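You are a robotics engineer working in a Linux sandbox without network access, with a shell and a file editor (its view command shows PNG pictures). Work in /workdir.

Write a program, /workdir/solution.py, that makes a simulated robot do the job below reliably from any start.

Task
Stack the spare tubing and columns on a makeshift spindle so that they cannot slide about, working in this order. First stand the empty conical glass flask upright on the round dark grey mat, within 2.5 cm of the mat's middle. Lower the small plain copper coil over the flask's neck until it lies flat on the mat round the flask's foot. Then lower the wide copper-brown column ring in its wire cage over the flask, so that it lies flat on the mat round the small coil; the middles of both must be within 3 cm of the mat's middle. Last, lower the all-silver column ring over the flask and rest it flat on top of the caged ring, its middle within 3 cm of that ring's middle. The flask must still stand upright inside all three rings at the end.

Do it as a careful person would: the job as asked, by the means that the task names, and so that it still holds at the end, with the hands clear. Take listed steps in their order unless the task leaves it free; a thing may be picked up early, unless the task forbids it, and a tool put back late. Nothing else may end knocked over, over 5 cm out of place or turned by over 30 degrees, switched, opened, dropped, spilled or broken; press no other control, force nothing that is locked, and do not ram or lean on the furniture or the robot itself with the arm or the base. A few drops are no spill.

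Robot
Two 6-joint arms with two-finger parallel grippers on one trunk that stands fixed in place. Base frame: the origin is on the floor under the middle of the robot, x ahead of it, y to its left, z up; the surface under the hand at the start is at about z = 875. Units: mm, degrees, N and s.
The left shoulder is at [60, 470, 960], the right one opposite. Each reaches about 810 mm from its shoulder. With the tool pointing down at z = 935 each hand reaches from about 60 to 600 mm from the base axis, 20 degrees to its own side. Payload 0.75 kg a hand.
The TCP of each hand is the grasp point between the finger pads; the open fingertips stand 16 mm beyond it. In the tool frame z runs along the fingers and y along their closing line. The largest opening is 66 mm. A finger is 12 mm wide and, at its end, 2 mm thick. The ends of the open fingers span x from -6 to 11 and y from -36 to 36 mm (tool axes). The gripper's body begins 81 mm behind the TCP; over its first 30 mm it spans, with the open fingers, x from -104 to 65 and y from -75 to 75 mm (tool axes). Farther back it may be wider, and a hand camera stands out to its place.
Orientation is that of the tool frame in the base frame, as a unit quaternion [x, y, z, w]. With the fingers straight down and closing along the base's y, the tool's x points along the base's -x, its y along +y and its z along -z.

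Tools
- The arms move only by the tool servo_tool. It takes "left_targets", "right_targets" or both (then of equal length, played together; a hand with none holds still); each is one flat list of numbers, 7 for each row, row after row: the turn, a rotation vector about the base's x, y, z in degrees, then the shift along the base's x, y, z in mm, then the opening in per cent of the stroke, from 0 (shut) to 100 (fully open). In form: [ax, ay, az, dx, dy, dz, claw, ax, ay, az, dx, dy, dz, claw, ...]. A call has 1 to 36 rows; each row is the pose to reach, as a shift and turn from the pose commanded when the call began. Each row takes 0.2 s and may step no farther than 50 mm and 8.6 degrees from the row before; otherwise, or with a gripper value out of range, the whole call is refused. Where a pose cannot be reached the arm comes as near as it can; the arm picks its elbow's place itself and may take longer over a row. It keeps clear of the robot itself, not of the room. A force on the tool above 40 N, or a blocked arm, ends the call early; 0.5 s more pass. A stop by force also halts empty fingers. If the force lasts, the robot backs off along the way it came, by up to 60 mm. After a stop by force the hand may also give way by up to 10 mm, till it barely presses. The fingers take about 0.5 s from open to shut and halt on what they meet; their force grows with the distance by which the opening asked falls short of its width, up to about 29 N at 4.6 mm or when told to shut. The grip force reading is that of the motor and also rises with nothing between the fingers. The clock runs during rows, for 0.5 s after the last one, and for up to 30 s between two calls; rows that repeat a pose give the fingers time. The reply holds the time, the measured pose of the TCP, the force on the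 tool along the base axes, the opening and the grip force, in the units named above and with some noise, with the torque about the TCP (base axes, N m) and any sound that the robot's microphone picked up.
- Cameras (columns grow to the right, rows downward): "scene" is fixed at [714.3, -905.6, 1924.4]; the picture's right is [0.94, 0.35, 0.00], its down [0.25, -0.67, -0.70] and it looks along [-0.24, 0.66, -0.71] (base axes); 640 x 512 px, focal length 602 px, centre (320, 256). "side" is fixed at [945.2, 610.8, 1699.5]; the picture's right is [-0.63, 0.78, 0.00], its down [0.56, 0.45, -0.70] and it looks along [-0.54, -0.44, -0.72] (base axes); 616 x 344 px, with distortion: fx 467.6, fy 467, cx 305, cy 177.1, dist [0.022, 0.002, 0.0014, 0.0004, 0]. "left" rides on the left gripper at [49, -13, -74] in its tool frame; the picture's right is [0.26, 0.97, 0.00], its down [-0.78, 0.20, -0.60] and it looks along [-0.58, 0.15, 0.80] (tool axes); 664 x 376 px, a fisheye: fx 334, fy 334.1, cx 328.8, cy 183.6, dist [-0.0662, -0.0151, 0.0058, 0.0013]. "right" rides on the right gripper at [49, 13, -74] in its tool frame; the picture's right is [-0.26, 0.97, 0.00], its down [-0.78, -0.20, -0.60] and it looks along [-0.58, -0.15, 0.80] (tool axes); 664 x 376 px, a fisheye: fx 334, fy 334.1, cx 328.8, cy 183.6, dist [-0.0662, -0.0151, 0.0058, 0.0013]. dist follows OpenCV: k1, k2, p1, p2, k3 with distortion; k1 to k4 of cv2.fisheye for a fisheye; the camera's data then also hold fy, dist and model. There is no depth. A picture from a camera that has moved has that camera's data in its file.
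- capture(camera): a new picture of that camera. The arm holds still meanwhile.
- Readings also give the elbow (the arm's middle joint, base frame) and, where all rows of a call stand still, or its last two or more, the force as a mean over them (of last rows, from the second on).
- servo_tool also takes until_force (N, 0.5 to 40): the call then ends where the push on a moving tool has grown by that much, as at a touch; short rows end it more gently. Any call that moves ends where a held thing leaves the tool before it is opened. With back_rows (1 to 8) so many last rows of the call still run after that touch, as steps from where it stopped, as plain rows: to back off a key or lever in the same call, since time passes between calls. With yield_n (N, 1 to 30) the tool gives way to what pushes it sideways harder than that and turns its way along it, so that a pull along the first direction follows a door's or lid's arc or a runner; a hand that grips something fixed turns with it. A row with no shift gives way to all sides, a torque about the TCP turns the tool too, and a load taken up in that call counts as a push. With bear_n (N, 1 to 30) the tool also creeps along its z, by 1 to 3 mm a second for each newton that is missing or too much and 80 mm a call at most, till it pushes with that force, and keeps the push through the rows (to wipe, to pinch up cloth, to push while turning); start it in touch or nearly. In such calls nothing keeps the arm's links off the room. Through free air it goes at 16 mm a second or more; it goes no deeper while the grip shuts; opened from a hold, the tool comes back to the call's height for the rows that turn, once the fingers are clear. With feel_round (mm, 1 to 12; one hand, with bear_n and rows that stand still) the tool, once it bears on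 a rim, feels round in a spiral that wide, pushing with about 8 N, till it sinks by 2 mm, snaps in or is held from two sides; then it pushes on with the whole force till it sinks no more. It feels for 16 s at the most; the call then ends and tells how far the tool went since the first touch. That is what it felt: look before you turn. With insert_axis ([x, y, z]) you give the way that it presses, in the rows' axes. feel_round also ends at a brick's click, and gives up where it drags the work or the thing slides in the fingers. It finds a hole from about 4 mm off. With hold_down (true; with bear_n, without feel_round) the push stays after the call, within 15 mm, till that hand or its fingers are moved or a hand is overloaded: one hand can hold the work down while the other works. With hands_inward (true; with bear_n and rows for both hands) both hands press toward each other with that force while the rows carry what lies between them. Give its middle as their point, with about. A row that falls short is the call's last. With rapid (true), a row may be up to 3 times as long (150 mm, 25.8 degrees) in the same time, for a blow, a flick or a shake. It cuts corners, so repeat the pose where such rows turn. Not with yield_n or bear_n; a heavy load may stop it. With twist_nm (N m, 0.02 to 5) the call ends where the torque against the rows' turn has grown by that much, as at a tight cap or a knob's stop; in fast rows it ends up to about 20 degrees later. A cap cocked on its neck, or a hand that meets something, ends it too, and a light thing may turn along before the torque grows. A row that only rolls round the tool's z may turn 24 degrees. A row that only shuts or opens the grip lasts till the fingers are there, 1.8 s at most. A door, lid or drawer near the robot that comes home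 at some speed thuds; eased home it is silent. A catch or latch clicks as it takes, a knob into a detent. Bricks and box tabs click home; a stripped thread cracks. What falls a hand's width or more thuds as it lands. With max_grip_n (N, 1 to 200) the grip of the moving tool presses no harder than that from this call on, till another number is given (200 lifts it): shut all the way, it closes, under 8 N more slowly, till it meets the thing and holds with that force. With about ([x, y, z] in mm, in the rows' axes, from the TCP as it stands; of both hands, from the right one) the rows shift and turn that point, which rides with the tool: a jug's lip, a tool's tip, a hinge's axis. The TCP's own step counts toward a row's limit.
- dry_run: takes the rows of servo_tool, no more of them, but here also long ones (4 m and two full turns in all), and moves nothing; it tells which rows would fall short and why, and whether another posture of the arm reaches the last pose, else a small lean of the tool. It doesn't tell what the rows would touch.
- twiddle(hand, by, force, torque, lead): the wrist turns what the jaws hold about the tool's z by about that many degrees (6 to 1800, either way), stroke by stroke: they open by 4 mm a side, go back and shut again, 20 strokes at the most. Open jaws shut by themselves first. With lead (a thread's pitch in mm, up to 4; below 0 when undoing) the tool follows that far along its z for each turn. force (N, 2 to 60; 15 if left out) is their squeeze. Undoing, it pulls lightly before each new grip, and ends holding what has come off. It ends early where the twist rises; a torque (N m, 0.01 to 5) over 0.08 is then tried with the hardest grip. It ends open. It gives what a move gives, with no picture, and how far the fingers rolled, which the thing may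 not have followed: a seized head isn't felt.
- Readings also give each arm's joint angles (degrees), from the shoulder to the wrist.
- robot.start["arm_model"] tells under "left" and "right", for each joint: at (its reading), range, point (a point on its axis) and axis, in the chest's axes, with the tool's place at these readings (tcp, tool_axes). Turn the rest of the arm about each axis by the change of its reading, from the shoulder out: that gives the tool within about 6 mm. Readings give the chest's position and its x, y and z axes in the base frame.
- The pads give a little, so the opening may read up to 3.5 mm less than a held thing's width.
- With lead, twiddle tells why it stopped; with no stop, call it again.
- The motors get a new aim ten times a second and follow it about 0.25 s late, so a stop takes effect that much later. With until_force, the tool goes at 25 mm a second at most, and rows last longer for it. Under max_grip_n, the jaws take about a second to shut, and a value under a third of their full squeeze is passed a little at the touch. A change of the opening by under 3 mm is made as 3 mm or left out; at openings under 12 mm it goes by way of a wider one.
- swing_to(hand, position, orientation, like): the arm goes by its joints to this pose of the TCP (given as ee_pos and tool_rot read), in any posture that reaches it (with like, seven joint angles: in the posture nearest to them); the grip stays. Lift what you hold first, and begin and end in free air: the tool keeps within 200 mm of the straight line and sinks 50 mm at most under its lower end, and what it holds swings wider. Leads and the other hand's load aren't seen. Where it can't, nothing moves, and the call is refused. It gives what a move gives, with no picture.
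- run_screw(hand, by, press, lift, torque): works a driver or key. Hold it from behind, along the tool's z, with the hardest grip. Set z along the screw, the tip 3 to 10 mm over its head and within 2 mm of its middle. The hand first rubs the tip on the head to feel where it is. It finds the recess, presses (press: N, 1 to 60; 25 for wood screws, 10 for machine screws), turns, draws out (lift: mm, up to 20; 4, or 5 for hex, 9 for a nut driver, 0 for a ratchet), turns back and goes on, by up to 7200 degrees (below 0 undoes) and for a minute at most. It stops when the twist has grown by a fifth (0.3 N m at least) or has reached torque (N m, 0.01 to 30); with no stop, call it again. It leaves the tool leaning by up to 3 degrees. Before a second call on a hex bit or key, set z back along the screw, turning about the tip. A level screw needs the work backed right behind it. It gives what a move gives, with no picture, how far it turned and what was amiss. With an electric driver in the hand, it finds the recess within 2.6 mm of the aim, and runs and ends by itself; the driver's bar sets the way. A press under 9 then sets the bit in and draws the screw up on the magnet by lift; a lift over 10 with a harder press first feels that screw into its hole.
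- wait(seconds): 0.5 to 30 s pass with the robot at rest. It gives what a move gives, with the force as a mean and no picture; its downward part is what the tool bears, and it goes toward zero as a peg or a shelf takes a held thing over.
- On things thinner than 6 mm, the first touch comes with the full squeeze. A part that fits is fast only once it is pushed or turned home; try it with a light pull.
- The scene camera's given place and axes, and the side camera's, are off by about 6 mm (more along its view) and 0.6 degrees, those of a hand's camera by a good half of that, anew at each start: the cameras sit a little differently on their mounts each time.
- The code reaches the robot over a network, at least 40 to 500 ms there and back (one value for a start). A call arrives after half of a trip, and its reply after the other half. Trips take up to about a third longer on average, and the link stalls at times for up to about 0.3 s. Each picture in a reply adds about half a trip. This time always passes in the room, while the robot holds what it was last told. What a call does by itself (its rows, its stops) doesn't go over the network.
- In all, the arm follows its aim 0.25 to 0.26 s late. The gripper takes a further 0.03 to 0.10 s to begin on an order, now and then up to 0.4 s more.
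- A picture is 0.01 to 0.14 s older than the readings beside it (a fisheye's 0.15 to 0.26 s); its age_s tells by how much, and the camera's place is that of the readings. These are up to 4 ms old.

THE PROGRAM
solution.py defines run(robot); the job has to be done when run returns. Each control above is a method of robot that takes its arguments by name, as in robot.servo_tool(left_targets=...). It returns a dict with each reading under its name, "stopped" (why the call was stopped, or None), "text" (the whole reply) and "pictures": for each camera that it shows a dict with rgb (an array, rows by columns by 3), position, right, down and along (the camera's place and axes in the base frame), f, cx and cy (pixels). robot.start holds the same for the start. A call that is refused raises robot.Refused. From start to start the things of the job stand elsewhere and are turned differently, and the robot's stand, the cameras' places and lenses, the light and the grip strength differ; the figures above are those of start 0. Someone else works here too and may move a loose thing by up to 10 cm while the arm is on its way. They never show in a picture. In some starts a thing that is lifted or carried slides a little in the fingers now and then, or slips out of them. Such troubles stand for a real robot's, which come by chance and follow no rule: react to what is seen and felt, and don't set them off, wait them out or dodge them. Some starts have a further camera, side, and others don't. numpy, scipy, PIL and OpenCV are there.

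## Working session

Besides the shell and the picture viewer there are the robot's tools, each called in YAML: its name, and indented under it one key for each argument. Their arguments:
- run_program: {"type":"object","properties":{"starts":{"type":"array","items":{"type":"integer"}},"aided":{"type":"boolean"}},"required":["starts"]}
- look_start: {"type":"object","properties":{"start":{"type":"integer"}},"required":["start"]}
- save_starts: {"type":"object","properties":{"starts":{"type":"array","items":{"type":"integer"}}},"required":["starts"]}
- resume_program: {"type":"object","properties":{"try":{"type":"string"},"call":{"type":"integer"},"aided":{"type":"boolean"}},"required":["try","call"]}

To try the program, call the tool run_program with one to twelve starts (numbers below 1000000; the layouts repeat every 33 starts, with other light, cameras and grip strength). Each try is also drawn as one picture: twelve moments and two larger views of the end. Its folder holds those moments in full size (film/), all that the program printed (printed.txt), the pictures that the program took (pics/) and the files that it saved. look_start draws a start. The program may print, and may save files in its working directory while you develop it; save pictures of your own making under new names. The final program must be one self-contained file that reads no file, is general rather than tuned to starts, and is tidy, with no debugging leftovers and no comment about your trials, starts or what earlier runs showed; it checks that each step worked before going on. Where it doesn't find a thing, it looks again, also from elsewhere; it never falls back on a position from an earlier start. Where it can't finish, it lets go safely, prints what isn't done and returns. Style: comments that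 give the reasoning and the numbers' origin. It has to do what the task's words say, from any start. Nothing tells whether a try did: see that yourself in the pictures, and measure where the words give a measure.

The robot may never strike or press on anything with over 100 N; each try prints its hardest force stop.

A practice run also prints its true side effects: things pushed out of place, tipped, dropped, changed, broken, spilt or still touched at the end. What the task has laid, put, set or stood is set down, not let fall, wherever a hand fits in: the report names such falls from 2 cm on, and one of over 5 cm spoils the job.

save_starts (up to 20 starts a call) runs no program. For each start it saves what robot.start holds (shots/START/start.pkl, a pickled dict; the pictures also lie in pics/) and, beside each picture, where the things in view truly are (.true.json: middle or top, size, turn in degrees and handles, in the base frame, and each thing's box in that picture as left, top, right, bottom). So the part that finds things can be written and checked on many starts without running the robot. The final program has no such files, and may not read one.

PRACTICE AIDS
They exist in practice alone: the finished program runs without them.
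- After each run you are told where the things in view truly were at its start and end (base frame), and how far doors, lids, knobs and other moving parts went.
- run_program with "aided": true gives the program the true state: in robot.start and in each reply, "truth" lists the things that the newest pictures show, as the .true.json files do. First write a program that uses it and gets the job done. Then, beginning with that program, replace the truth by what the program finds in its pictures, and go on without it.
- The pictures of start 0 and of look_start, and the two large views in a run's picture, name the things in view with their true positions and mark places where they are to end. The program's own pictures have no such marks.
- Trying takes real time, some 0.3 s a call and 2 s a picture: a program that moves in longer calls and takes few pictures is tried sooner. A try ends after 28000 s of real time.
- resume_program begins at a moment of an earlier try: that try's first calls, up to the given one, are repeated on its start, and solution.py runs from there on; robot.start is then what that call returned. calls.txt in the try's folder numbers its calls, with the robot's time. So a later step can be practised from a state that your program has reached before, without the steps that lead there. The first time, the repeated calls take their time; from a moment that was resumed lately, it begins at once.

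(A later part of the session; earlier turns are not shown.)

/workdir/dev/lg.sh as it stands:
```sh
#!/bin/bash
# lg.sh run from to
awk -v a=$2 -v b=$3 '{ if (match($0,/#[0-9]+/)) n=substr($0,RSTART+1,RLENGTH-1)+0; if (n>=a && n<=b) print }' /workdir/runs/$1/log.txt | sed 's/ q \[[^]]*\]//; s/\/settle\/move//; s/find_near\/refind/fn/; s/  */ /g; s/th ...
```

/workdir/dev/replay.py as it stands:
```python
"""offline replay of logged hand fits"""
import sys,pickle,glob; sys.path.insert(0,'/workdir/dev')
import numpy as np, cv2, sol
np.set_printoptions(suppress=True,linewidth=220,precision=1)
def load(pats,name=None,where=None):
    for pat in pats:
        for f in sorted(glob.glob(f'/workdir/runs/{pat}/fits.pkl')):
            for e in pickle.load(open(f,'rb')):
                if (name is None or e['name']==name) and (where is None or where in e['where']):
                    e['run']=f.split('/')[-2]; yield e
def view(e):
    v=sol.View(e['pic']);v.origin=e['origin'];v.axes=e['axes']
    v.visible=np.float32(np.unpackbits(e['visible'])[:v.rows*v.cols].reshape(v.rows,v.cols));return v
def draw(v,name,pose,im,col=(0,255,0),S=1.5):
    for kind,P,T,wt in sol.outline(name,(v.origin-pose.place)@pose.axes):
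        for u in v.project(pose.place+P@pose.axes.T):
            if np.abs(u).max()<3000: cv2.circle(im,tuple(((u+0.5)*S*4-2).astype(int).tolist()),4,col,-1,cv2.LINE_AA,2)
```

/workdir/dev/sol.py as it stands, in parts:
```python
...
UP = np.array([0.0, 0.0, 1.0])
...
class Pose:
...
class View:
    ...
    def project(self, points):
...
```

```bash
cd /workdir; dev/lg.sh 012_start18 33 54 170 | sed 's/fetch\///; s/stack\///; s/set_down\///'; echo; dev/lg.sh 012_start19 36 48 170 | sed 's/fetch\///; s/stack\///; s/set_down\///'; grep -A3 -B7 "not seen round" runs/012_start19/log.txt | sed 's/ q \[[^]]*\]//; s/  */ /g' | cut -c1-170
```

```text
#33 62s pick/move l n2 [360.3 204. 893.9] F [-1.9 2.9 -5.5] w 37.9 0.2 flask:363,-49,878,t0 coil:362,160,875,t0 
** moved coil [362.0, 160.0, 883.0] -> [355.0, 161.0, 883.0] tilt 0 at call 34
#34 63s pick/grip l n3 [360.2 203.2 894.2] F [ 0.4 1.2 -0.2] w 5.8 33.2 flask:363,-49,878,t0 coil:355,161,875,t0 
#35 64s pick/move l n3 [359.4 203.3 901.6] F [ 1.2 -0.1 -11.7] w 5.8 33.3 flask:363,-49,878,t0 coil:354,161,881,t1 
 fit#36 pick/check_hold coil [360.7 154.7 881. ] d[-6. 1.5 -0.8] tilt [0.6 1.7] m 0.53 s 0.43 true-off [ 6.7 -6.3 -1. ] t1
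#37 69s travel l n18 [ 361.6 -3.1 1025.9] F [-6. 18.6 -6. ] w 5.8 32.7 flask:363,-49,878,t0 coil:342,-46,1008,t1 
 fit#38 check_hold coil [ 347.9 -49.9 1006.3] d[ 0.8 -0.2 0.5] tilt [0.1 0.3] m 0.46 s 0.43 true-off [ 5.9 -3.9 -3.7] t1
 fit#38 fn flask [363.8 -68.2 867.3] d[ -4.9 -11. -4.1] tilt [-6.3 2.8] m 0.40 s 0.35 true-off [ 0.8 -19.2 -10.7] t0
#39 71s carry l n3 [381.3 1. 995.7] F [ 8.6 -20.8 -2.1] w 5.8 33.1 flask:363,-49,878,t0 coil:363,-42,978,t7 
#40 72s carry l n2 [382.2 1. 999.6] F [ 6.6 -14.2 -3.1] w 5.8 33.1 flask:363,-49,878,t0 coil:364,-42,981,t7 
#41 74s carry l n6 [381.3 2.9 950. ] F [ 0.1 -1.8 5.1] w 5.8 32.7 flask:363,-49,878,t0 coil:364,-39,931,t8 
#42 75s carry l n2 [381.7 1.9 938.4] F [-7.6 15. -0.6] w 5.8 33.0 flask:363,-49,878,t0 coil:364,-40,920,t7 
 fit#43 check_hold coil [368.1 -44.4 918.1] d[ 0.1 0.5 -0.7] tilt [ 0.2 -0.4] m 0.42 s 0.43 true-off [ 4.1 -4.4 -10.9] t7
#44 77s carry l n6 [381.2 1.2 893.8] F [-0.8 -1.5 8.3] w 5.8 33.3 flask:363,-49,878,t0 coil:364,-40,875,t8 
#45 78s feel_down/move l n2 [382.7 -0.9 893.8] F [-9.1 16.8 6.1] w 5.8 32.8 flask:363,-49,878,t0 coil:365,-42,875,t8 
#46 79s feel_down/move l n2 [382.9 -1. 893.1] F [ 3. -9.2 12. ] w 5.8 32.7 flask:363,-50,878,t0 coil:366,-42,875,t8 
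#47 80s feel_down/move l n2 [382.9 -0.6 893. ] F [ 6.9 -15.6 11. ] w 5.8 32.9 flask:363,-49,878,t0 coil:366,-42,875,t8 
#48 81s feel_down/move l n2 [382.7 0.1 892.8] F [ 5.4 -9.9 10.8] w 5.8 33.1 flask:363,-49,878,t0 coil:366,-42,875,t8 
#49 82s feel_down/move l n2 [382.6 0.6 893.3] F [ 5.9 -11.7 13.3] w 5.8 33.0 flask:363,-49,878,t0 coil:366,-41,875,t8 
#50 83s feel_down/move l n2 [382.5 1.4 893.1] F [ 1. -1.7 13.3] w 5.8 32.8 flask:363,-48,878,t0 coil:365,-40,875,t7 
#51 84s feel_down/move l n2 [382.5 1.6 893.1] F [ 2.5 -6.3 18.3] w 5.8 33.4 flask:363,-48,878,t0 coil:365,-40,875,t7 
!! set_down the copper coil meets something 12 mm above its place
#52 86s take_stock r n0 [ 321.3 -471.4 1103. ] F [-0.9 0.4 0.4] w 66.0 0.0 flask:363,-48,878,t0 coil:365,-40,875,t7 
** moved flask [363.0, -48.0, 931.0] -> [360.0, -41.0, 931.0] tilt 0 at call 53
** moved mat [366.0, -47.0, 876.0] -> [363.0, -40.0, 876.0] tilt 0 at call 53
#53 88s travel l n8 [359.4 9.4 988.7] F [ 8.9 -19. -3.2] w 5.8 32.5 flask:360,-41,878,t0 coil:340,-34,971,t6 
 fit#54 check_hold coil [344.9 -35. 966.7] d[-0.8 1. 0.2] tilt [3.3 2.9] m 0.44 s 0.43 true-off [ 4.9 -1. -11.3] t6
 fit#54 fn flask [366.3 -40.9 860.8] d[-5.4 9.6 -0.6] tilt [ 4.3 -0.6] m 0.40 s 0.49 true-off [ 6.3 0.1 -17.2] t0

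#36 76s pick/move l n3 [280. 283.9 903.5] F [ 0.6 1.1 -11.9] w 9.9 33.2 flask:404,-20,878,t0 coil:318,269,883,t1 
 fit#37 pick/check_hold coil [323.9 263.4 884.7] d[-3.6 0.4 0.7] tilt [-0.7 -0.2] m 0.53 s 0.50 true-off [ 5.9 -5.6 0.7] t1
#38 83s travel l n24 [ 394.1 33.5 1023.1] F [-10.3 15.6 -3.9] w 9.6 32.6 flask:404,-20,878,t0 coil:383,-14,1004,t5 
 fit#39 check_hold coil [ 380.9 -13.6 1004.9] d[-0.4 -0.5 0.9] tilt [-0.6 1.8] m 0.51 s 0.48 true-off [-2.1 0.4 -6.1] t5
 fit#39 fn flask [399.2 -28.7 861.1] d[ -5.8 -7.2 -11.5] tilt [-2.6 2.5] m 0.43 s 0.34 true-off [ -4.8 -8.7 -16.9] t0
#40 86s carry l n3 [414.8 31.2 998.4] F [ 0.8 -3.1 6.2] w 9.6 32.9 flask:404,-20,878,t0 coil:404,-16,979,t7 
#41 88s carry l n6 [415.1 31.7 937.8] F [ 0.3 -1.8 5.6] w 9.6 33.4 flask:404,-20,878,t0 coil:406,-15,918,t7 
 fit#42 check_hold coil [402.4 -15.1 918. ] d[ 0.1 0. -0.6] tilt [-0.1 -0.4] m 0.49 s 0.50 true-off [-3.6 -0.1 -9. ] t7
#43 91s carry l n7 [416.2 30.5 894.6] F [-4.7 2.8 11.1] w 9.6 32.8 flask:404,-20,878,t0 coil:408,-15,875,t8 
#44 93s feel_down/move l n2 [416.7 30. 894.6] F [-12.5 19.2 7.6] w 9.6 32.9 flask:405,-20,878,t0 coil:408,-16,875,t7 
#45 94s feel_down/move l n2 [416.7 29.8 894.6] F [ 4.3 -9.5 16.5] w 9.6 33.4 flask:405,-20,878,t0 coil:408,-16,875,t7 
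!! set_down the copper coil meets something 16 mm above its place
#46 96s take_stock r n0 [ 317.6 -470.6 1102.2] F [ 1.4 -0.9 0.7] w 66.0 0.1 flask:405,-20,878,t0 coil:408,-16,875,t7 
#47 99s travel l n8 [395.3 35.2 997.5] F [ 12.2 -18.8 -1.5] w 9.3 33.0 flask:405,-20,878,t0 coil:385,-13,978,t6 
 fit#48 check_hold coil [382.2 -10.6 976.5] d[-0.2 0.5 -0.2] tilt [1.6 1.1] m 0.50 s 0.49 true-off [-1.8 2.4 -9.5] t6
 fit#48 fn flask [405.9 -5.6 869.7] d[-0.3 15.6 10.9] tilt [ 7.6 -1.8] m 0.55 s 0.38 true-off [ 0.9 14.4 -8.3] t0
#69 140s fetch/pick/move l n3 [326.2 478.7 912.8] F [ -0.3 1.8 -11.5] w 19.2 33.3 flask:404,-22,878,t0 cage:387,513,888,t1 
 fit#70 fetch/pick/check_hold cage [396. 510.5 888.6] d[ 0.6 -3.8 1.2] tilt [ 0.7 -0.5] m 0.39 s 0.46 true-off [ 9. -2.5 -1.4] t1
#71 148s stack/travel l n31 [ 347.3 197.7 1034. ] F [-6.4 12.7 -4.3] w 19.2 33.5 flask:404,-22,878,t0 cage:376,130,1007,t3 
#72 151s stack/travel l n10 [ 379.6 55.3 1031.4] F [-9. 15.4 -5.2] w 19.2 32.6 flask:404,-22,878,t0 cage:366,-20,1007,t4 
 fit#73 stack/check_hold cage [ 363.9 -19.5 1007. ] d[-1.6 0.2 0.7] tilt [0.1 0.6] m 0.34 s 0.45 true-off [-3.1 0.5 -8. ] t4
 fit#73 stack/find_near/refind flask [402.4 -11.3 871. ] d[-3. 14. -0.4] tilt [ 5.8 -0.1] m 0.56 s 0.38 true-off [-1.6 10.7 -7. ] t0
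 fit#73 stack/aim/refind coil [399.4 -25.7 876.7] d[-2.6 1.5 -1.7] tilt [ 0.2 -0.1] m 0.39 s 0.16 true-off [-2.6 -7.7 -1.3] t0
!! stack/aim the copper coil is not seen round the flask
#74 155s take_stock r n0 [ 317.2 -470.7 1102.8] F [0.7 0.3 0.1] w 66.0 0.0 flask:404,-22,878,t0 cage:367,-21,1007,t4 
#75 157s stack/travel l n4 [ 387. 55. 1043.5] F [-9.1 17.4 -7.2] w 19.2 33.7 flask:404,-22,878,t0 cage:366,-19,1016,t2 
 fit#76 stack/check_hold cage [ 364.3 -18. 1019.3] d[-0.1 0.1 0. ] tilt [0.2 0.3] m 0.38 s 0.45 true-off [-1.7 1. 0.3] t2
```

```bash
cd /workdir; cat > dev/t16.py <<'EOF'
import sys; sys.path.insert(0,'/workdir/dev')
import replay, numpy as np, cv2, sol
from sol import *
want=[('012_start18',38),('012_start18',54),('012_start19',39),('012_start19',48),('012_start19',73),('012_start17',None)]
ims=[]
for run,i in want:
    e=[e for e in replay.load([run],'flask','stack/find_near') if i is None or e['id']==i][0]
    v=replay.view(e);p=Pose(*e['res']);S=3
    im=cv2.resize(np.uint8(np.clip(e['pic']['rgb'][:,:,::-1]*1.5,0,255)),None,fx=S,fy=S,interpolation=cv2.INTER_CUBIC)
    replay.draw(v,'flask',p,im,S=S)
    c=(v.project(p.place+40*UP)*S).astype(int);ims.append(im[max(c[1]-170,0):][:340,max(c[0]-200,0):][:,:400])
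cv2.imwrite('dev/m1.png',np.vstack([np.hstack(ims[:3]),np.hstack(ims[3:])]))
EOF
python dev/t16.py
```

```text
(no output)
```

View /workdir/dev/m1.png

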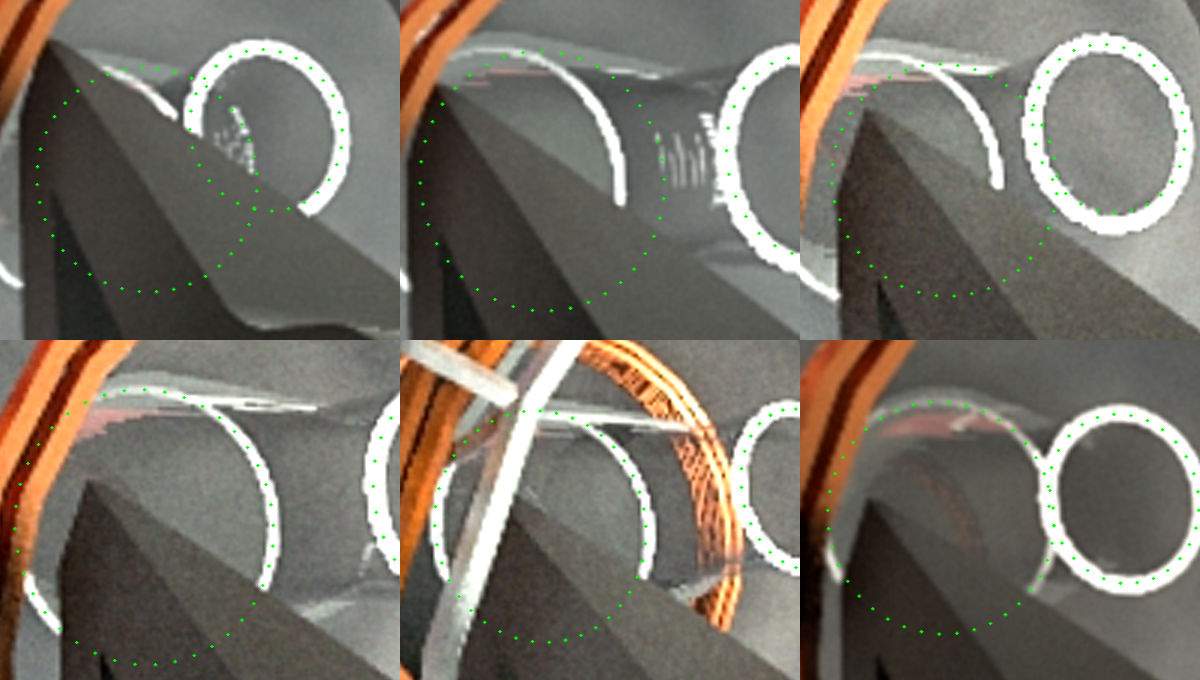

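```bash
cd /workdir; wc -l dev/sol.py; sed -n 1,420p dev/sol.py
```

```text
1107 dev/sol.py
"""Stand the flask on the mat, then lower the coil, the caged ring and the silver ring over it.

Seeing: each thing is a few circles of known size.  Their outline is drawn into a picture and
moved until it lies on the picture's edges, which gives the thing's place and tilt from one view.
The fixed cameras tell roughly where things are; everything that has to be exact is measured with
the hand's camera, the held thing and its goal in the same picture, so that the errors of the
arm's readings cancel.

Units are mm and degrees, in the base frame.  A thing's place is the middle of its underside.
"""
from dataclasses import dataclass

import cv2
import numpy as np
from scipy.spatial.transform import Rotation

UP = np.array([0.0, 0.0, 1.0])
BENCH = 875.0
BENCH_AREA = np.array([[200.0, -700.0], [680.0, 700.0]])  # all that the hands can reach of it
TRAVEL = BENCH + 160  # TCP height at which the whole hand clears the flask and the racks


@dataclass(frozen=True)
class Kind:
    label: str
    radius: float
    height: float
    wall: float = 0  # radius at which the fingers pinch it (0: across its axis)
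    width: float = 0  # what the opening reads when they do
    grip_height: float = 0  # height of the pinched spot above the underside
    grip_depth: float = 0  # how far beyond the TCP that spot lies between the pads
    lean: float = 0  # the hand leans back by this much, about its closing line
    opening: float = 0  # opening on the way in


# The gripper's body begins 97 mm above the fingertips and the flask is 106 mm tall, so an upright
# hand could not take a ring down to the mat.  Leaning by 35 degrees moves the body past the neck,
# points the hand's camera straight down and adds reach.  All are taken deep, so that a slide does
# not lose them: the fingertips' lowest corner ends 5 to 9 mm above a ring's underside.
KINDS = {
    "mat": Kind("mat", 110, 3),
    "flask": Kind("flask", 31, 106, 0, 25, 89, 2, 45, 58),
    "coil": Kind("copper coil", 55, 16, 51, 6, 14.5, 10, 35, 38),
    "cage": Kind("caged ring", 87, 34, 76, 14.5, 23, 4, 35, 44),
    "silver": Kind("silver ring", 85, 34, 79.5, 8, 22, 4, 35, 38),
}
ORDER = ("flask", "coil", "cage", "silver")
RESTS_AT = {"flask": 3, "coil": 3, "cage": 3, "silver": 37}  # in the stack, above the bench


class Setback(Exception):
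    """A step did not work, but may when it is tried again."""


# ---------------------------------------------------------------------------------- geometry

def unit(v):
    return v / np.linalg.norm(v, axis=-1, keepdims=True)


def turn(vector):
    """Rotation matrix of a rotation vector in degrees."""
    return Rotation.from_rotvec(vector, degrees=True).as_matrix()


def turn_vector(matrix):
    return Rotation.from_matrix(matrix).as_rotvec(degrees=True)


def about_z(angle):
    c, s = np.cos(np.radians(angle)), np.sin(np.radians(angle))
    return np.array([[c, -s, 0], [s, c, 0], [0, 0, 1]])


def about_y(angle):
    c, s = np.cos(np.radians(angle)), np.sin(np.radians(angle))
    return np.array([[c, 0, s], [0, 1, 0], [-s, 0, c]])


def between(a, b):
    """The shortest turn, as a rotation vector, that takes direction a to direction b."""
    axis = np.cross(a, b)
    size = np.linalg.norm(axis)
    return axis / (size + 1e-12) * np.degrees(np.arctan2(size, a @ b))


def apart(a, b):
    """Distance as seen from above."""
    return np.linalg.norm((a - b)[..., :2], axis=-1)


def at_height(place, z):
    return np.array([place[0], place[1], z])


@dataclass
class Pose:
    place: np.ndarray
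    axes: np.ndarray
    match: float = 0.0  # how well the visible part of the outline lies on edges, 0 to about 0.6
    seen: float = 0.0  # share of the outline that is in view

    @property
    def tilt(self):
        return np.linalg.norm(between(self.axes[:, 2], UP))

    @property
    def evidence(self):
        return self.match * self.seen

    def moved(self, place, axes):
        """This pose, given in the frame (place, axes), in that frame's parent."""
        return Pose(place + axes @ self.place, axes @ self.axes, self.match, self.seen)

    def within(self, place, axes):
        return Pose((self.place - place) @ axes, axes.T @ self.axes, self.match, self.seen)


# ------------------------------------------------------------------------------------ seeing

# For each kind of edge: the channel it shows in, the contrast (grey levels) under which it fades
# out, the smoothing along it (pixels), and the number of directions told apart in steps of 22.5
# degrees (16 where it matters which side is the brighter one).
CUES = {
    "wire": ("white", 8, 1.5, 8),
    "copper": ("copper", 8, 2.0, 16),
    "bright": ("white", 12, 2.0, 16),
    "step": ("grey", 2, 3.5, 8),
}
PIXELS_PER_MM = 1.4  # near edges are sought in a shrunk picture, where a wire is about 3 px wide


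class View:
    """A picture with its camera, and maps of where edges of each kind and direction lie."""

    def __init__(self, picture):
        self.origin = np.array(picture["position"], float)
        axes = np.array([picture["right"], picture["down"], picture["along"]], float).T
        self.axes = Rotation.from_matrix(axes).as_matrix()
        self.focal = np.float32([picture["f"], picture.get("fy", picture["f"])])
        self.middle = np.float32([picture["cx"], picture["cy"]])
        self.dist = picture.get("dist")
        self.fisheye = picture.get("model") == "fisheye"
        rgb = np.float32(picture["rgb"])
        self.rows, self.cols = rgb.shape[:2]

        # Bench, robot and floor are grey, so the dull pixels tell the colour cast.
        sample = rgb[::4, ::4].reshape(-1, 3)
        high, low = sample.max(1), sample.min(1)
        dull = sample[(low > 20) & (high < 130) & (high < 1.6 * low)]
        if len(dull) > 100:
            rgb = rgb / np.median(dull / dull.mean(1, keepdims=True), 0)
        red, green, blue = np.moveaxis(rgb, 2, 0)
        # Seen from straight above, a lamp can bleach copper to white, so there white counts too.
        self.channels = {"grey": (red + green + blue) / 3,
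                         "white": (green + 2 * blue) / 3,  # steel and glass are bright, copper dark
                         "copper": np.maximum(red - blue * (0.5 if self.fisheye else 1), 0)}

        self.visible = np.zeros((self.rows, self.cols), np.float32)
        self.visible[3:-3, 3:-3] = 1
        if self.fisheye:  # black beyond its image circle
            v, u = np.mgrid[:self.rows, :self.cols]
            self.visible[np.hypot(u - self.middle[0], v - self.middle[1]) > 0.985 * self.focal[0]] = 0
        self.maps = {}

    def project(self, points):
        x, y, z = np.moveaxis(np.float32((points - self.origin) @ self.axes), -1, 0)
        if self.fisheye:
            k1, k2, k3, k4 = map(float, self.dist)
            r = np.hypot(x, y) + 1e-6
            angle = np.arctan2(r, z)
            a2 = np.minimum(angle * angle, 2)
            scale = angle * (1 + a2 * (k1 + a2 * (k2 + a2 * (k3 + a2 * k4)))) / r
            x, y = x * scale, y * scale
        else:
            x, y = x / np.maximum(z, 1), y / np.maximum(z, 1)
            if self.dist is not None:
                k1, k2, p1, p2, k3 = map(float, self.dist)
                r2 = np.minimum(x * x + y * y, 2)
                scale = 1 + r2 * (k1 + r2 * (k2 + r2 * k3))
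                x, y = (x * scale + 2 * p1 * x * y + p2 * (r2 + 2 * x * x),
                        y * scale + 2 * p2 * x * y + p1 * (r2 + 2 * y * y))
        return np.stack([x, y], -1) * self.focal + self.middle

    def rotate(self, rotation, pivot):
        self.origin = pivot + rotation @ (self.origin - pivot)
        self.axes = rotation @ self.axes

    def hide(self, corners):
        """Ignore what a convex body with these corners covers."""
        share = np.linspace(0, 1, 6)[:, None, None, None]  # straight edges bend in a fisheye
        points = corners[:, None] * share + corners[None] * (1 - share)
        cv2.fillConvexPoly(self.visible, cv2.convexHull(np.int32(self.project(points.reshape(-1, 3)))), 0)
        self.maps = {}

    def edges(self, cue, level, blur):
        """One map for each direction, in the picture shrunk by sqrt(2) ** level.

        With blur None, an edge reads near 1 whatever its contrast.  Otherwise that map is blurred
        and its local mean taken off, so that mere clutter scores nothing.
        """
        key = (cue, level, blur)
        if key not in self.maps:
            size = tuple(round(n / 2 ** (level / 2)) for n in (self.cols, self.rows))
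            visible = np.float32(cv2.resize(self.visible, size, interpolation=cv2.INTER_AREA) > 0.99)
            visible[:2] = visible[-2:] = 0
            if blur is None:
                image = cv2.resize(self.channels[CUES[cue][0]], size, interpolation=cv2.INTER_AREA)
                maps = [edge_map(image, cue, 22.5 * way) for way in range(CUES[cue][3])]
            else:
                window = (2 * int(3 * blur + 6) + 1,) * 2
                maps = [((cv2.GaussianBlur(m, (0, 0), blur) if blur else m) - cv2.blur(m, window))
                        * float(np.hypot(1, 0.6 * blur)) for m in self.edges(cue, level, None)]
            self.maps[key] = np.array(maps) * visible
        return self.maps[key]


def edge_map(image, cue, direction):
    _, floor, along, _ = CUES[cue]
    c, s = np.cos(np.radians(direction)), np.sin(np.radians(direction))
    v, u = np.mgrid[-5:6, -5:6]

    def stroke(offset):
        kernel = np.exp(-0.5 * (((u * c + v * s - offset) / 0.65) ** 2 + ((v * c - u * s) / along) ** 2))
        return np.float32(kernel / kernel.sum())

    if cue == "wire":  # brighter than both of its sides
        line = cv2.filter2D(image, -1, stroke(0)[1:-1, 1:-1])
        sides = [cv2.warpAffine(line, np.array([[1, 0, d * c], [0, 1, d * s]]), line.shape[::-1],
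                                borderMode=cv2.BORDER_REPLICATE) for d in (-2, 2)]
        strength = line - np.maximum(*sides)
    else:
        strength = cv2.filter2D(image, -1, stroke(1) - stroke(-1))
    strength = np.abs(strength) if cue == "step" else np.maximum(strength, 0)
    return strength / (cv2.dilate(strength, np.ones((5, 5), np.uint8)) + floor)


def hoop(radius, z, count=53, radius_y=None):
    """Points and tangents of a level circle or ellipse."""
    angle = (np.arange(count) + 0.5) * 2 * np.pi / count
    a, b, c, s = radius, radius_y or radius, np.cos(angle), np.sin(angle)
    return np.stack([a * c, b * s, z + 0 * c], 1), unit(np.stack([-a * s, b * c, 0 * c], 1))


def band_edges(cue, radii, heights, tube, eye, weights, count=53):
    """Outer and inner silhouette of a wound band whose corner turns have these radii and heights."""
    corners = np.array([hoop(r, z, count)[0] for r in radii for z in heights])
    tangents = hoop(1, 0, count)[1]
    parts = []
    for side, weight in zip((1, -1), weights):
        outward = unit(np.cross(corners.mean(0) - eye, tangents)) * side
        farthest = np.argmax(np.sum(corners * outward, 2), 0)
        parts.append((cue, corners[farthest, np.arange(count)] + tube * outward, tangents * side, weight))
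    return parts


def outline(name, eye):
    """What shows of a thing from this eye (in the thing's frame): (cue, points, tangents, weight).

    The sizes are the things' own, measured in pictures from known distances.
    """
    def facing(points, tangents):  # +1 where the eye looks square at a wall's outside, -1 its inside
        return np.sum(unit(eye - points) * np.cross(tangents, UP), 1)

    if name == "mat":  # slightly oval
        return [("step", *hoop(100.7, 2, 120, 109.7), 1)]
    if name == "flask":  # of the glass only the foot's rim and the lip stand out
        return [("wire", *hoop(28.9, 1.3, 40), 1), ("wire", *hoop(12.75, 103.6, 28), 1)]
    if name == "coil":
        return band_edges("copper", (49.65, 52.95), (1.6, 13.4), 1.6, eye, (1, 0.6))
    if name == "cage":  # two wire hoops on top, two below where the winding does not hide them
        parts = band_edges("copper", (74, 82.5), (4, 30), 0, eye, (0.5, 0.5), 31)
        for radius, side in ((71.4, -1), (85, 1)):
            points, tangents = hoop(radius, 1.2)
            shows = side * facing(points, tangents) > 0.15
            parts += [("wire", *hoop(radius, 33.3), 1), ("wire", points[shows], tangents[shows], 0.6)]
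        return parts
    heights = 5 + 6.15 * np.arange(4)  # the silver ring's turns, told apart only from near and aside
    parts = band_edges("bright", (79.7,), heights, 1.4, eye, (1, 1))
    for z in heights:
        points, tangents = hoop(79.7, z)
        shows = np.abs(facing(points, tangents)) > np.maximum(0.5, np.linalg.norm(eye - points, axis=1) / 500)
        parts.append(("wire", points[shows], tangents[shows], 0.5))
    return parts


class Probes:
    """A thing's outline as sample points in one view, good for poses near the given one."""

    def __init__(self, view, name, place, axes):
        self.view, self.groups = view, []
        points, weights, normals = [], [], []
        for cue, part, tangents, weight in outline(name, (view.origin - place) @ axes):
            world, along = place + part @ axes.T, tangents @ axes.T
            normal = unit(view.project(world + along) - view.project(world - along))[:, ::-1] * [1, -1]
            way = np.round(np.arctan2(normal[:, 1], normal[:, 0]) * 8 / np.pi).astype(int) % CUES[cue][3]
            scale = view.focal[0] / np.linalg.norm(world - view.origin, axis=1) / PIXELS_PER_MM
            levels = np.clip(np.round(2 * np.log2(scale)), 0, 4).astype(int)
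            self.groups += [(cue, level, len(weights) + np.flatnonzero(levels == level), way[levels == level])
                            for level in set(levels.tolist())]
            points.append(part)
            normals.append(normal * 2 ** (levels[:, None] / 2))
            weights += [weight] * len(part)
        self.points, self.normals = np.vstack(points), np.float32(np.vstack(normals))
        self.weights = np.float32(weights) / np.float32(sum(weights))

    def pixels(self, places, axes):
        return self.view.project(places[..., None, :] + self.points @ np.swapaxes(axes, -1, -2))

    def read(self, pixels, blur):
        values = np.empty(pixels.shape[:2], np.float32)
        for cue, level, index, way in self.groups:
            maps = self.view.edges(cue, level, blur)
            _, rows, cols = maps.shape
            u = (pixels[:, index, 0] + 0.5) * (cols / self.view.cols) - 0.5
            v = np.clip((pixels[:, index, 1] + 0.5) * (rows / self.view.rows) - 0.5, 0, rows - 1)
            values[:, index] = cv2.remap(maps.reshape(-1, cols), u, v + np.float32(way * rows), cv2.INTER_LINEAR)
        return values

    def score(self, places, axes, blur):
        return self.read(self.pixels(places, axes), blur) @ self.weights

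    def seen(self, place, axes):
        visible = cv2.remap(self.view.visible, self.pixels(place, axes)[None], None, cv2.INTER_NEAREST)
        return float(visible[0] @ self.weights)


def doubt(lever, tip, swing=0.0, shift=1.0, slide=0.0, spin=0.0):
    """How far a guessed pose may be off, as a matrix from six unit normals to shift and turn.

    The thing may tip and swing (degrees) about a pivot from which it lies at `lever`, shift any
    way, slide level (mm) and spin about its own axis.  All are standard deviations.
    """
    causes = np.zeros((6, 9))
    causes[:3, :3] = np.cross(np.diag(np.radians([tip, tip, swing])), lever).T
    causes[3:5, :2] = np.eye(2) * tip
    causes[:3, 3:6] = np.diag([np.hypot(shift, slide)] * 2 + [shift])
    causes[3:, 6:] = np.diag([0.05, 0.05, spin + 0.05])
    return np.linalg.cholesky(causes @ causes.T)


def fit(view, name, guess, spread, tries=1500):
    """The pose near the guess at which the outline lies best on the picture's edges."""
    def poses(z):
        x = z @ spread.T
        return guess.place + x[:, :3], turn(x[:, 3:] * [1, 1, 0]) @ guess.axes @ turn(x[:, 3:] * [0, 0, 1])

    # Parallel wires make many near misses, so many starts are drawn and the best followed together.
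    z = np.random.default_rng(0).normal(0, 1.2, (tries, 6))
    z[0] = 0
    probes = Probes(view, name, guess.place, guess.axes)
    z = z[[0, *np.argsort(-probes.score(*poses(z), 3))[:max(6, tries // 40)]]]
    for reaches, keep in (((4, 3, 3, 2, 2, 2, 1.5, 1.5, 1.5, 1, 1, 1), 6),
                          ((2, 1.5, 1.5, 1, 1, 1, 1, 1, 0.75, 0.75, 0.75), 1)):
        places, axes = poses(z[0] + 0.1 * np.eye(7, 6, -1))
        probes = Probes(view, name, places[0], axes[0])
        pixels = probes.pixels(places, axes)
        slopes = np.sum((pixels[1:] - pixels[0]) * probes.normals, 2) / np.sum(probes.normals ** 2, 1) / 0.1
        for reach in reaches:
            # Each probe is pulled across its edge to what lies within reach; least squares does the rest.
            steps = np.linspace(-2 * reach, 2 * reach, int(4 * reach) + 1, dtype=np.float32)
            pixels = probes.pixels(*poses(z)) + steps[:, None, None, None] * probes.normals
            pull = probes.read(pixels.reshape(-1, *pixels.shape[2:]), None).reshape(pixels.shape[:3]) ** 3
            pull *= np.exp(-0.5 * (steps / reach) ** 2)[:, None, None]
            total = pull.sum(0)
            offset = np.tensordot(steps, pull, 1) / (total + 1e-6)
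            weight = total / (total + 0.15) * probes.weights * 600 / reach ** 2
            stiffness = (slopes * weight[:, None]) @ slopes.T + np.eye(6)
            z = z + 1.6 * np.linalg.solve(stiffness, ((weight * offset) @ slopes.T - z)[..., None])[..., 0]
        z = z[np.argsort(0.0005 * np.sum(z * z, 1) - probes.score(*poses(z), 0))[:keep]]
    places, axes = poses(z)
    probes = Probes(view, name, places[0], axes[0])
    seen = probes.seen(places[0], axes[0])
    return Pose(places[0], axes[0], float(probes.score(places, axes, 0)[0]) / max(seen, 0.2), seen)


def search(view, name, area, z, count):
    """The likeliest places of a thing that lies flat at height z within an area, best first."""
    distance = np.linalg.norm(at_height(area.mean(0), z) - view.origin)
    step = max(3.0, 1.6 * distance / view.focal[0])  # under two pixels
    blur = 2 if view.fisheye else 0.8  # a hand's camera is aimed less exactly; blur drowns faint edges
    n = max(8, int(0.12 * distance / step))  # the outline hardly changes over a tile this wide
    offsets = (np.arange(n) - (n - 1) / 2) * step
    tile = np.array([(x, y, 0) for x in offsets for y in offsets])
    places, spins, scores = [], [], []
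    for x in np.arange(area[0, 0], area[1, 0], n * step) + n * step / 2:
        for y in np.arange(area[0, 1], area[1, 1], n * step) + n * step / 2:
            for spin in range(0, 180, 30) if name == "mat" else (0,):
                middle, axes = np.array([x, y, z]), about_z(spin)
                places.append(middle + tile)
                spins += [spin] * len(tile)
                scores.append(Probes(view, name, middle, axes).score(middle + tile, axes, blur))
    places, scores = np.vstack(places), np.concatenate(scores)
    best = []
    for _ in range(count):
        i = np.argmax(scores)
        best.append(Pose(places[i], about_z(spins[i])))
        scores[apart(places, places[i]) < 20] = -1
    return best


# -------------------------------------------------------------------------------------- arms

UPPER_ARM, FOREARM, WRIST = 305.8, 300.0, 199.7  # link lengths, from the arm model
SHOULDER_OFFSET = 11.2  # the upper arm's slant at a shoulder reading of 0
FRICTION = np.array([0.1, 0.85, 0.35, 0.1, 0.1, 0.1])  # each joint stops this far short of its aim
FINGERS_DOWN = np.diag([-1.0, 1.0, -1.0])
STROKE = 66.0
FULL_STRETCH = 598  # shoulder to wrist, of 606 mm
TOUCH = 9.5  # N upward on the hand; on a free way down, friction alone shows as up to 8.5

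# Corners of one finger in tool axes, y counted from its pad, as the hand's camera shows it.
FINGER = np.array([(x, y, z) for z, xs, ys in ((17, (-4, 10), (-1, 3)), (-25, (-22, 20), (2, 24)),
                                               (-45, (-32, 31), (4, 31)), (-58, (-32, 31), (5, 31)),
                                               (-75, (-24, 24), (6, 31))) for x in xs for y in ys], float)
# What sticks out of the open hand: fingertips, finger roots, the rail's ends and the two cameras.
HAND = np.array([(x, side * y, z) for side in (1, -1) for x, y, z in (
    (0, 26, 16), (-30, 55, -45), (30, 55, -45), (-20, 83, -81), (20, 83, -81),
    (-104, 25, -81), (-60, 25, -81), (65, 30, -74))], float)
```

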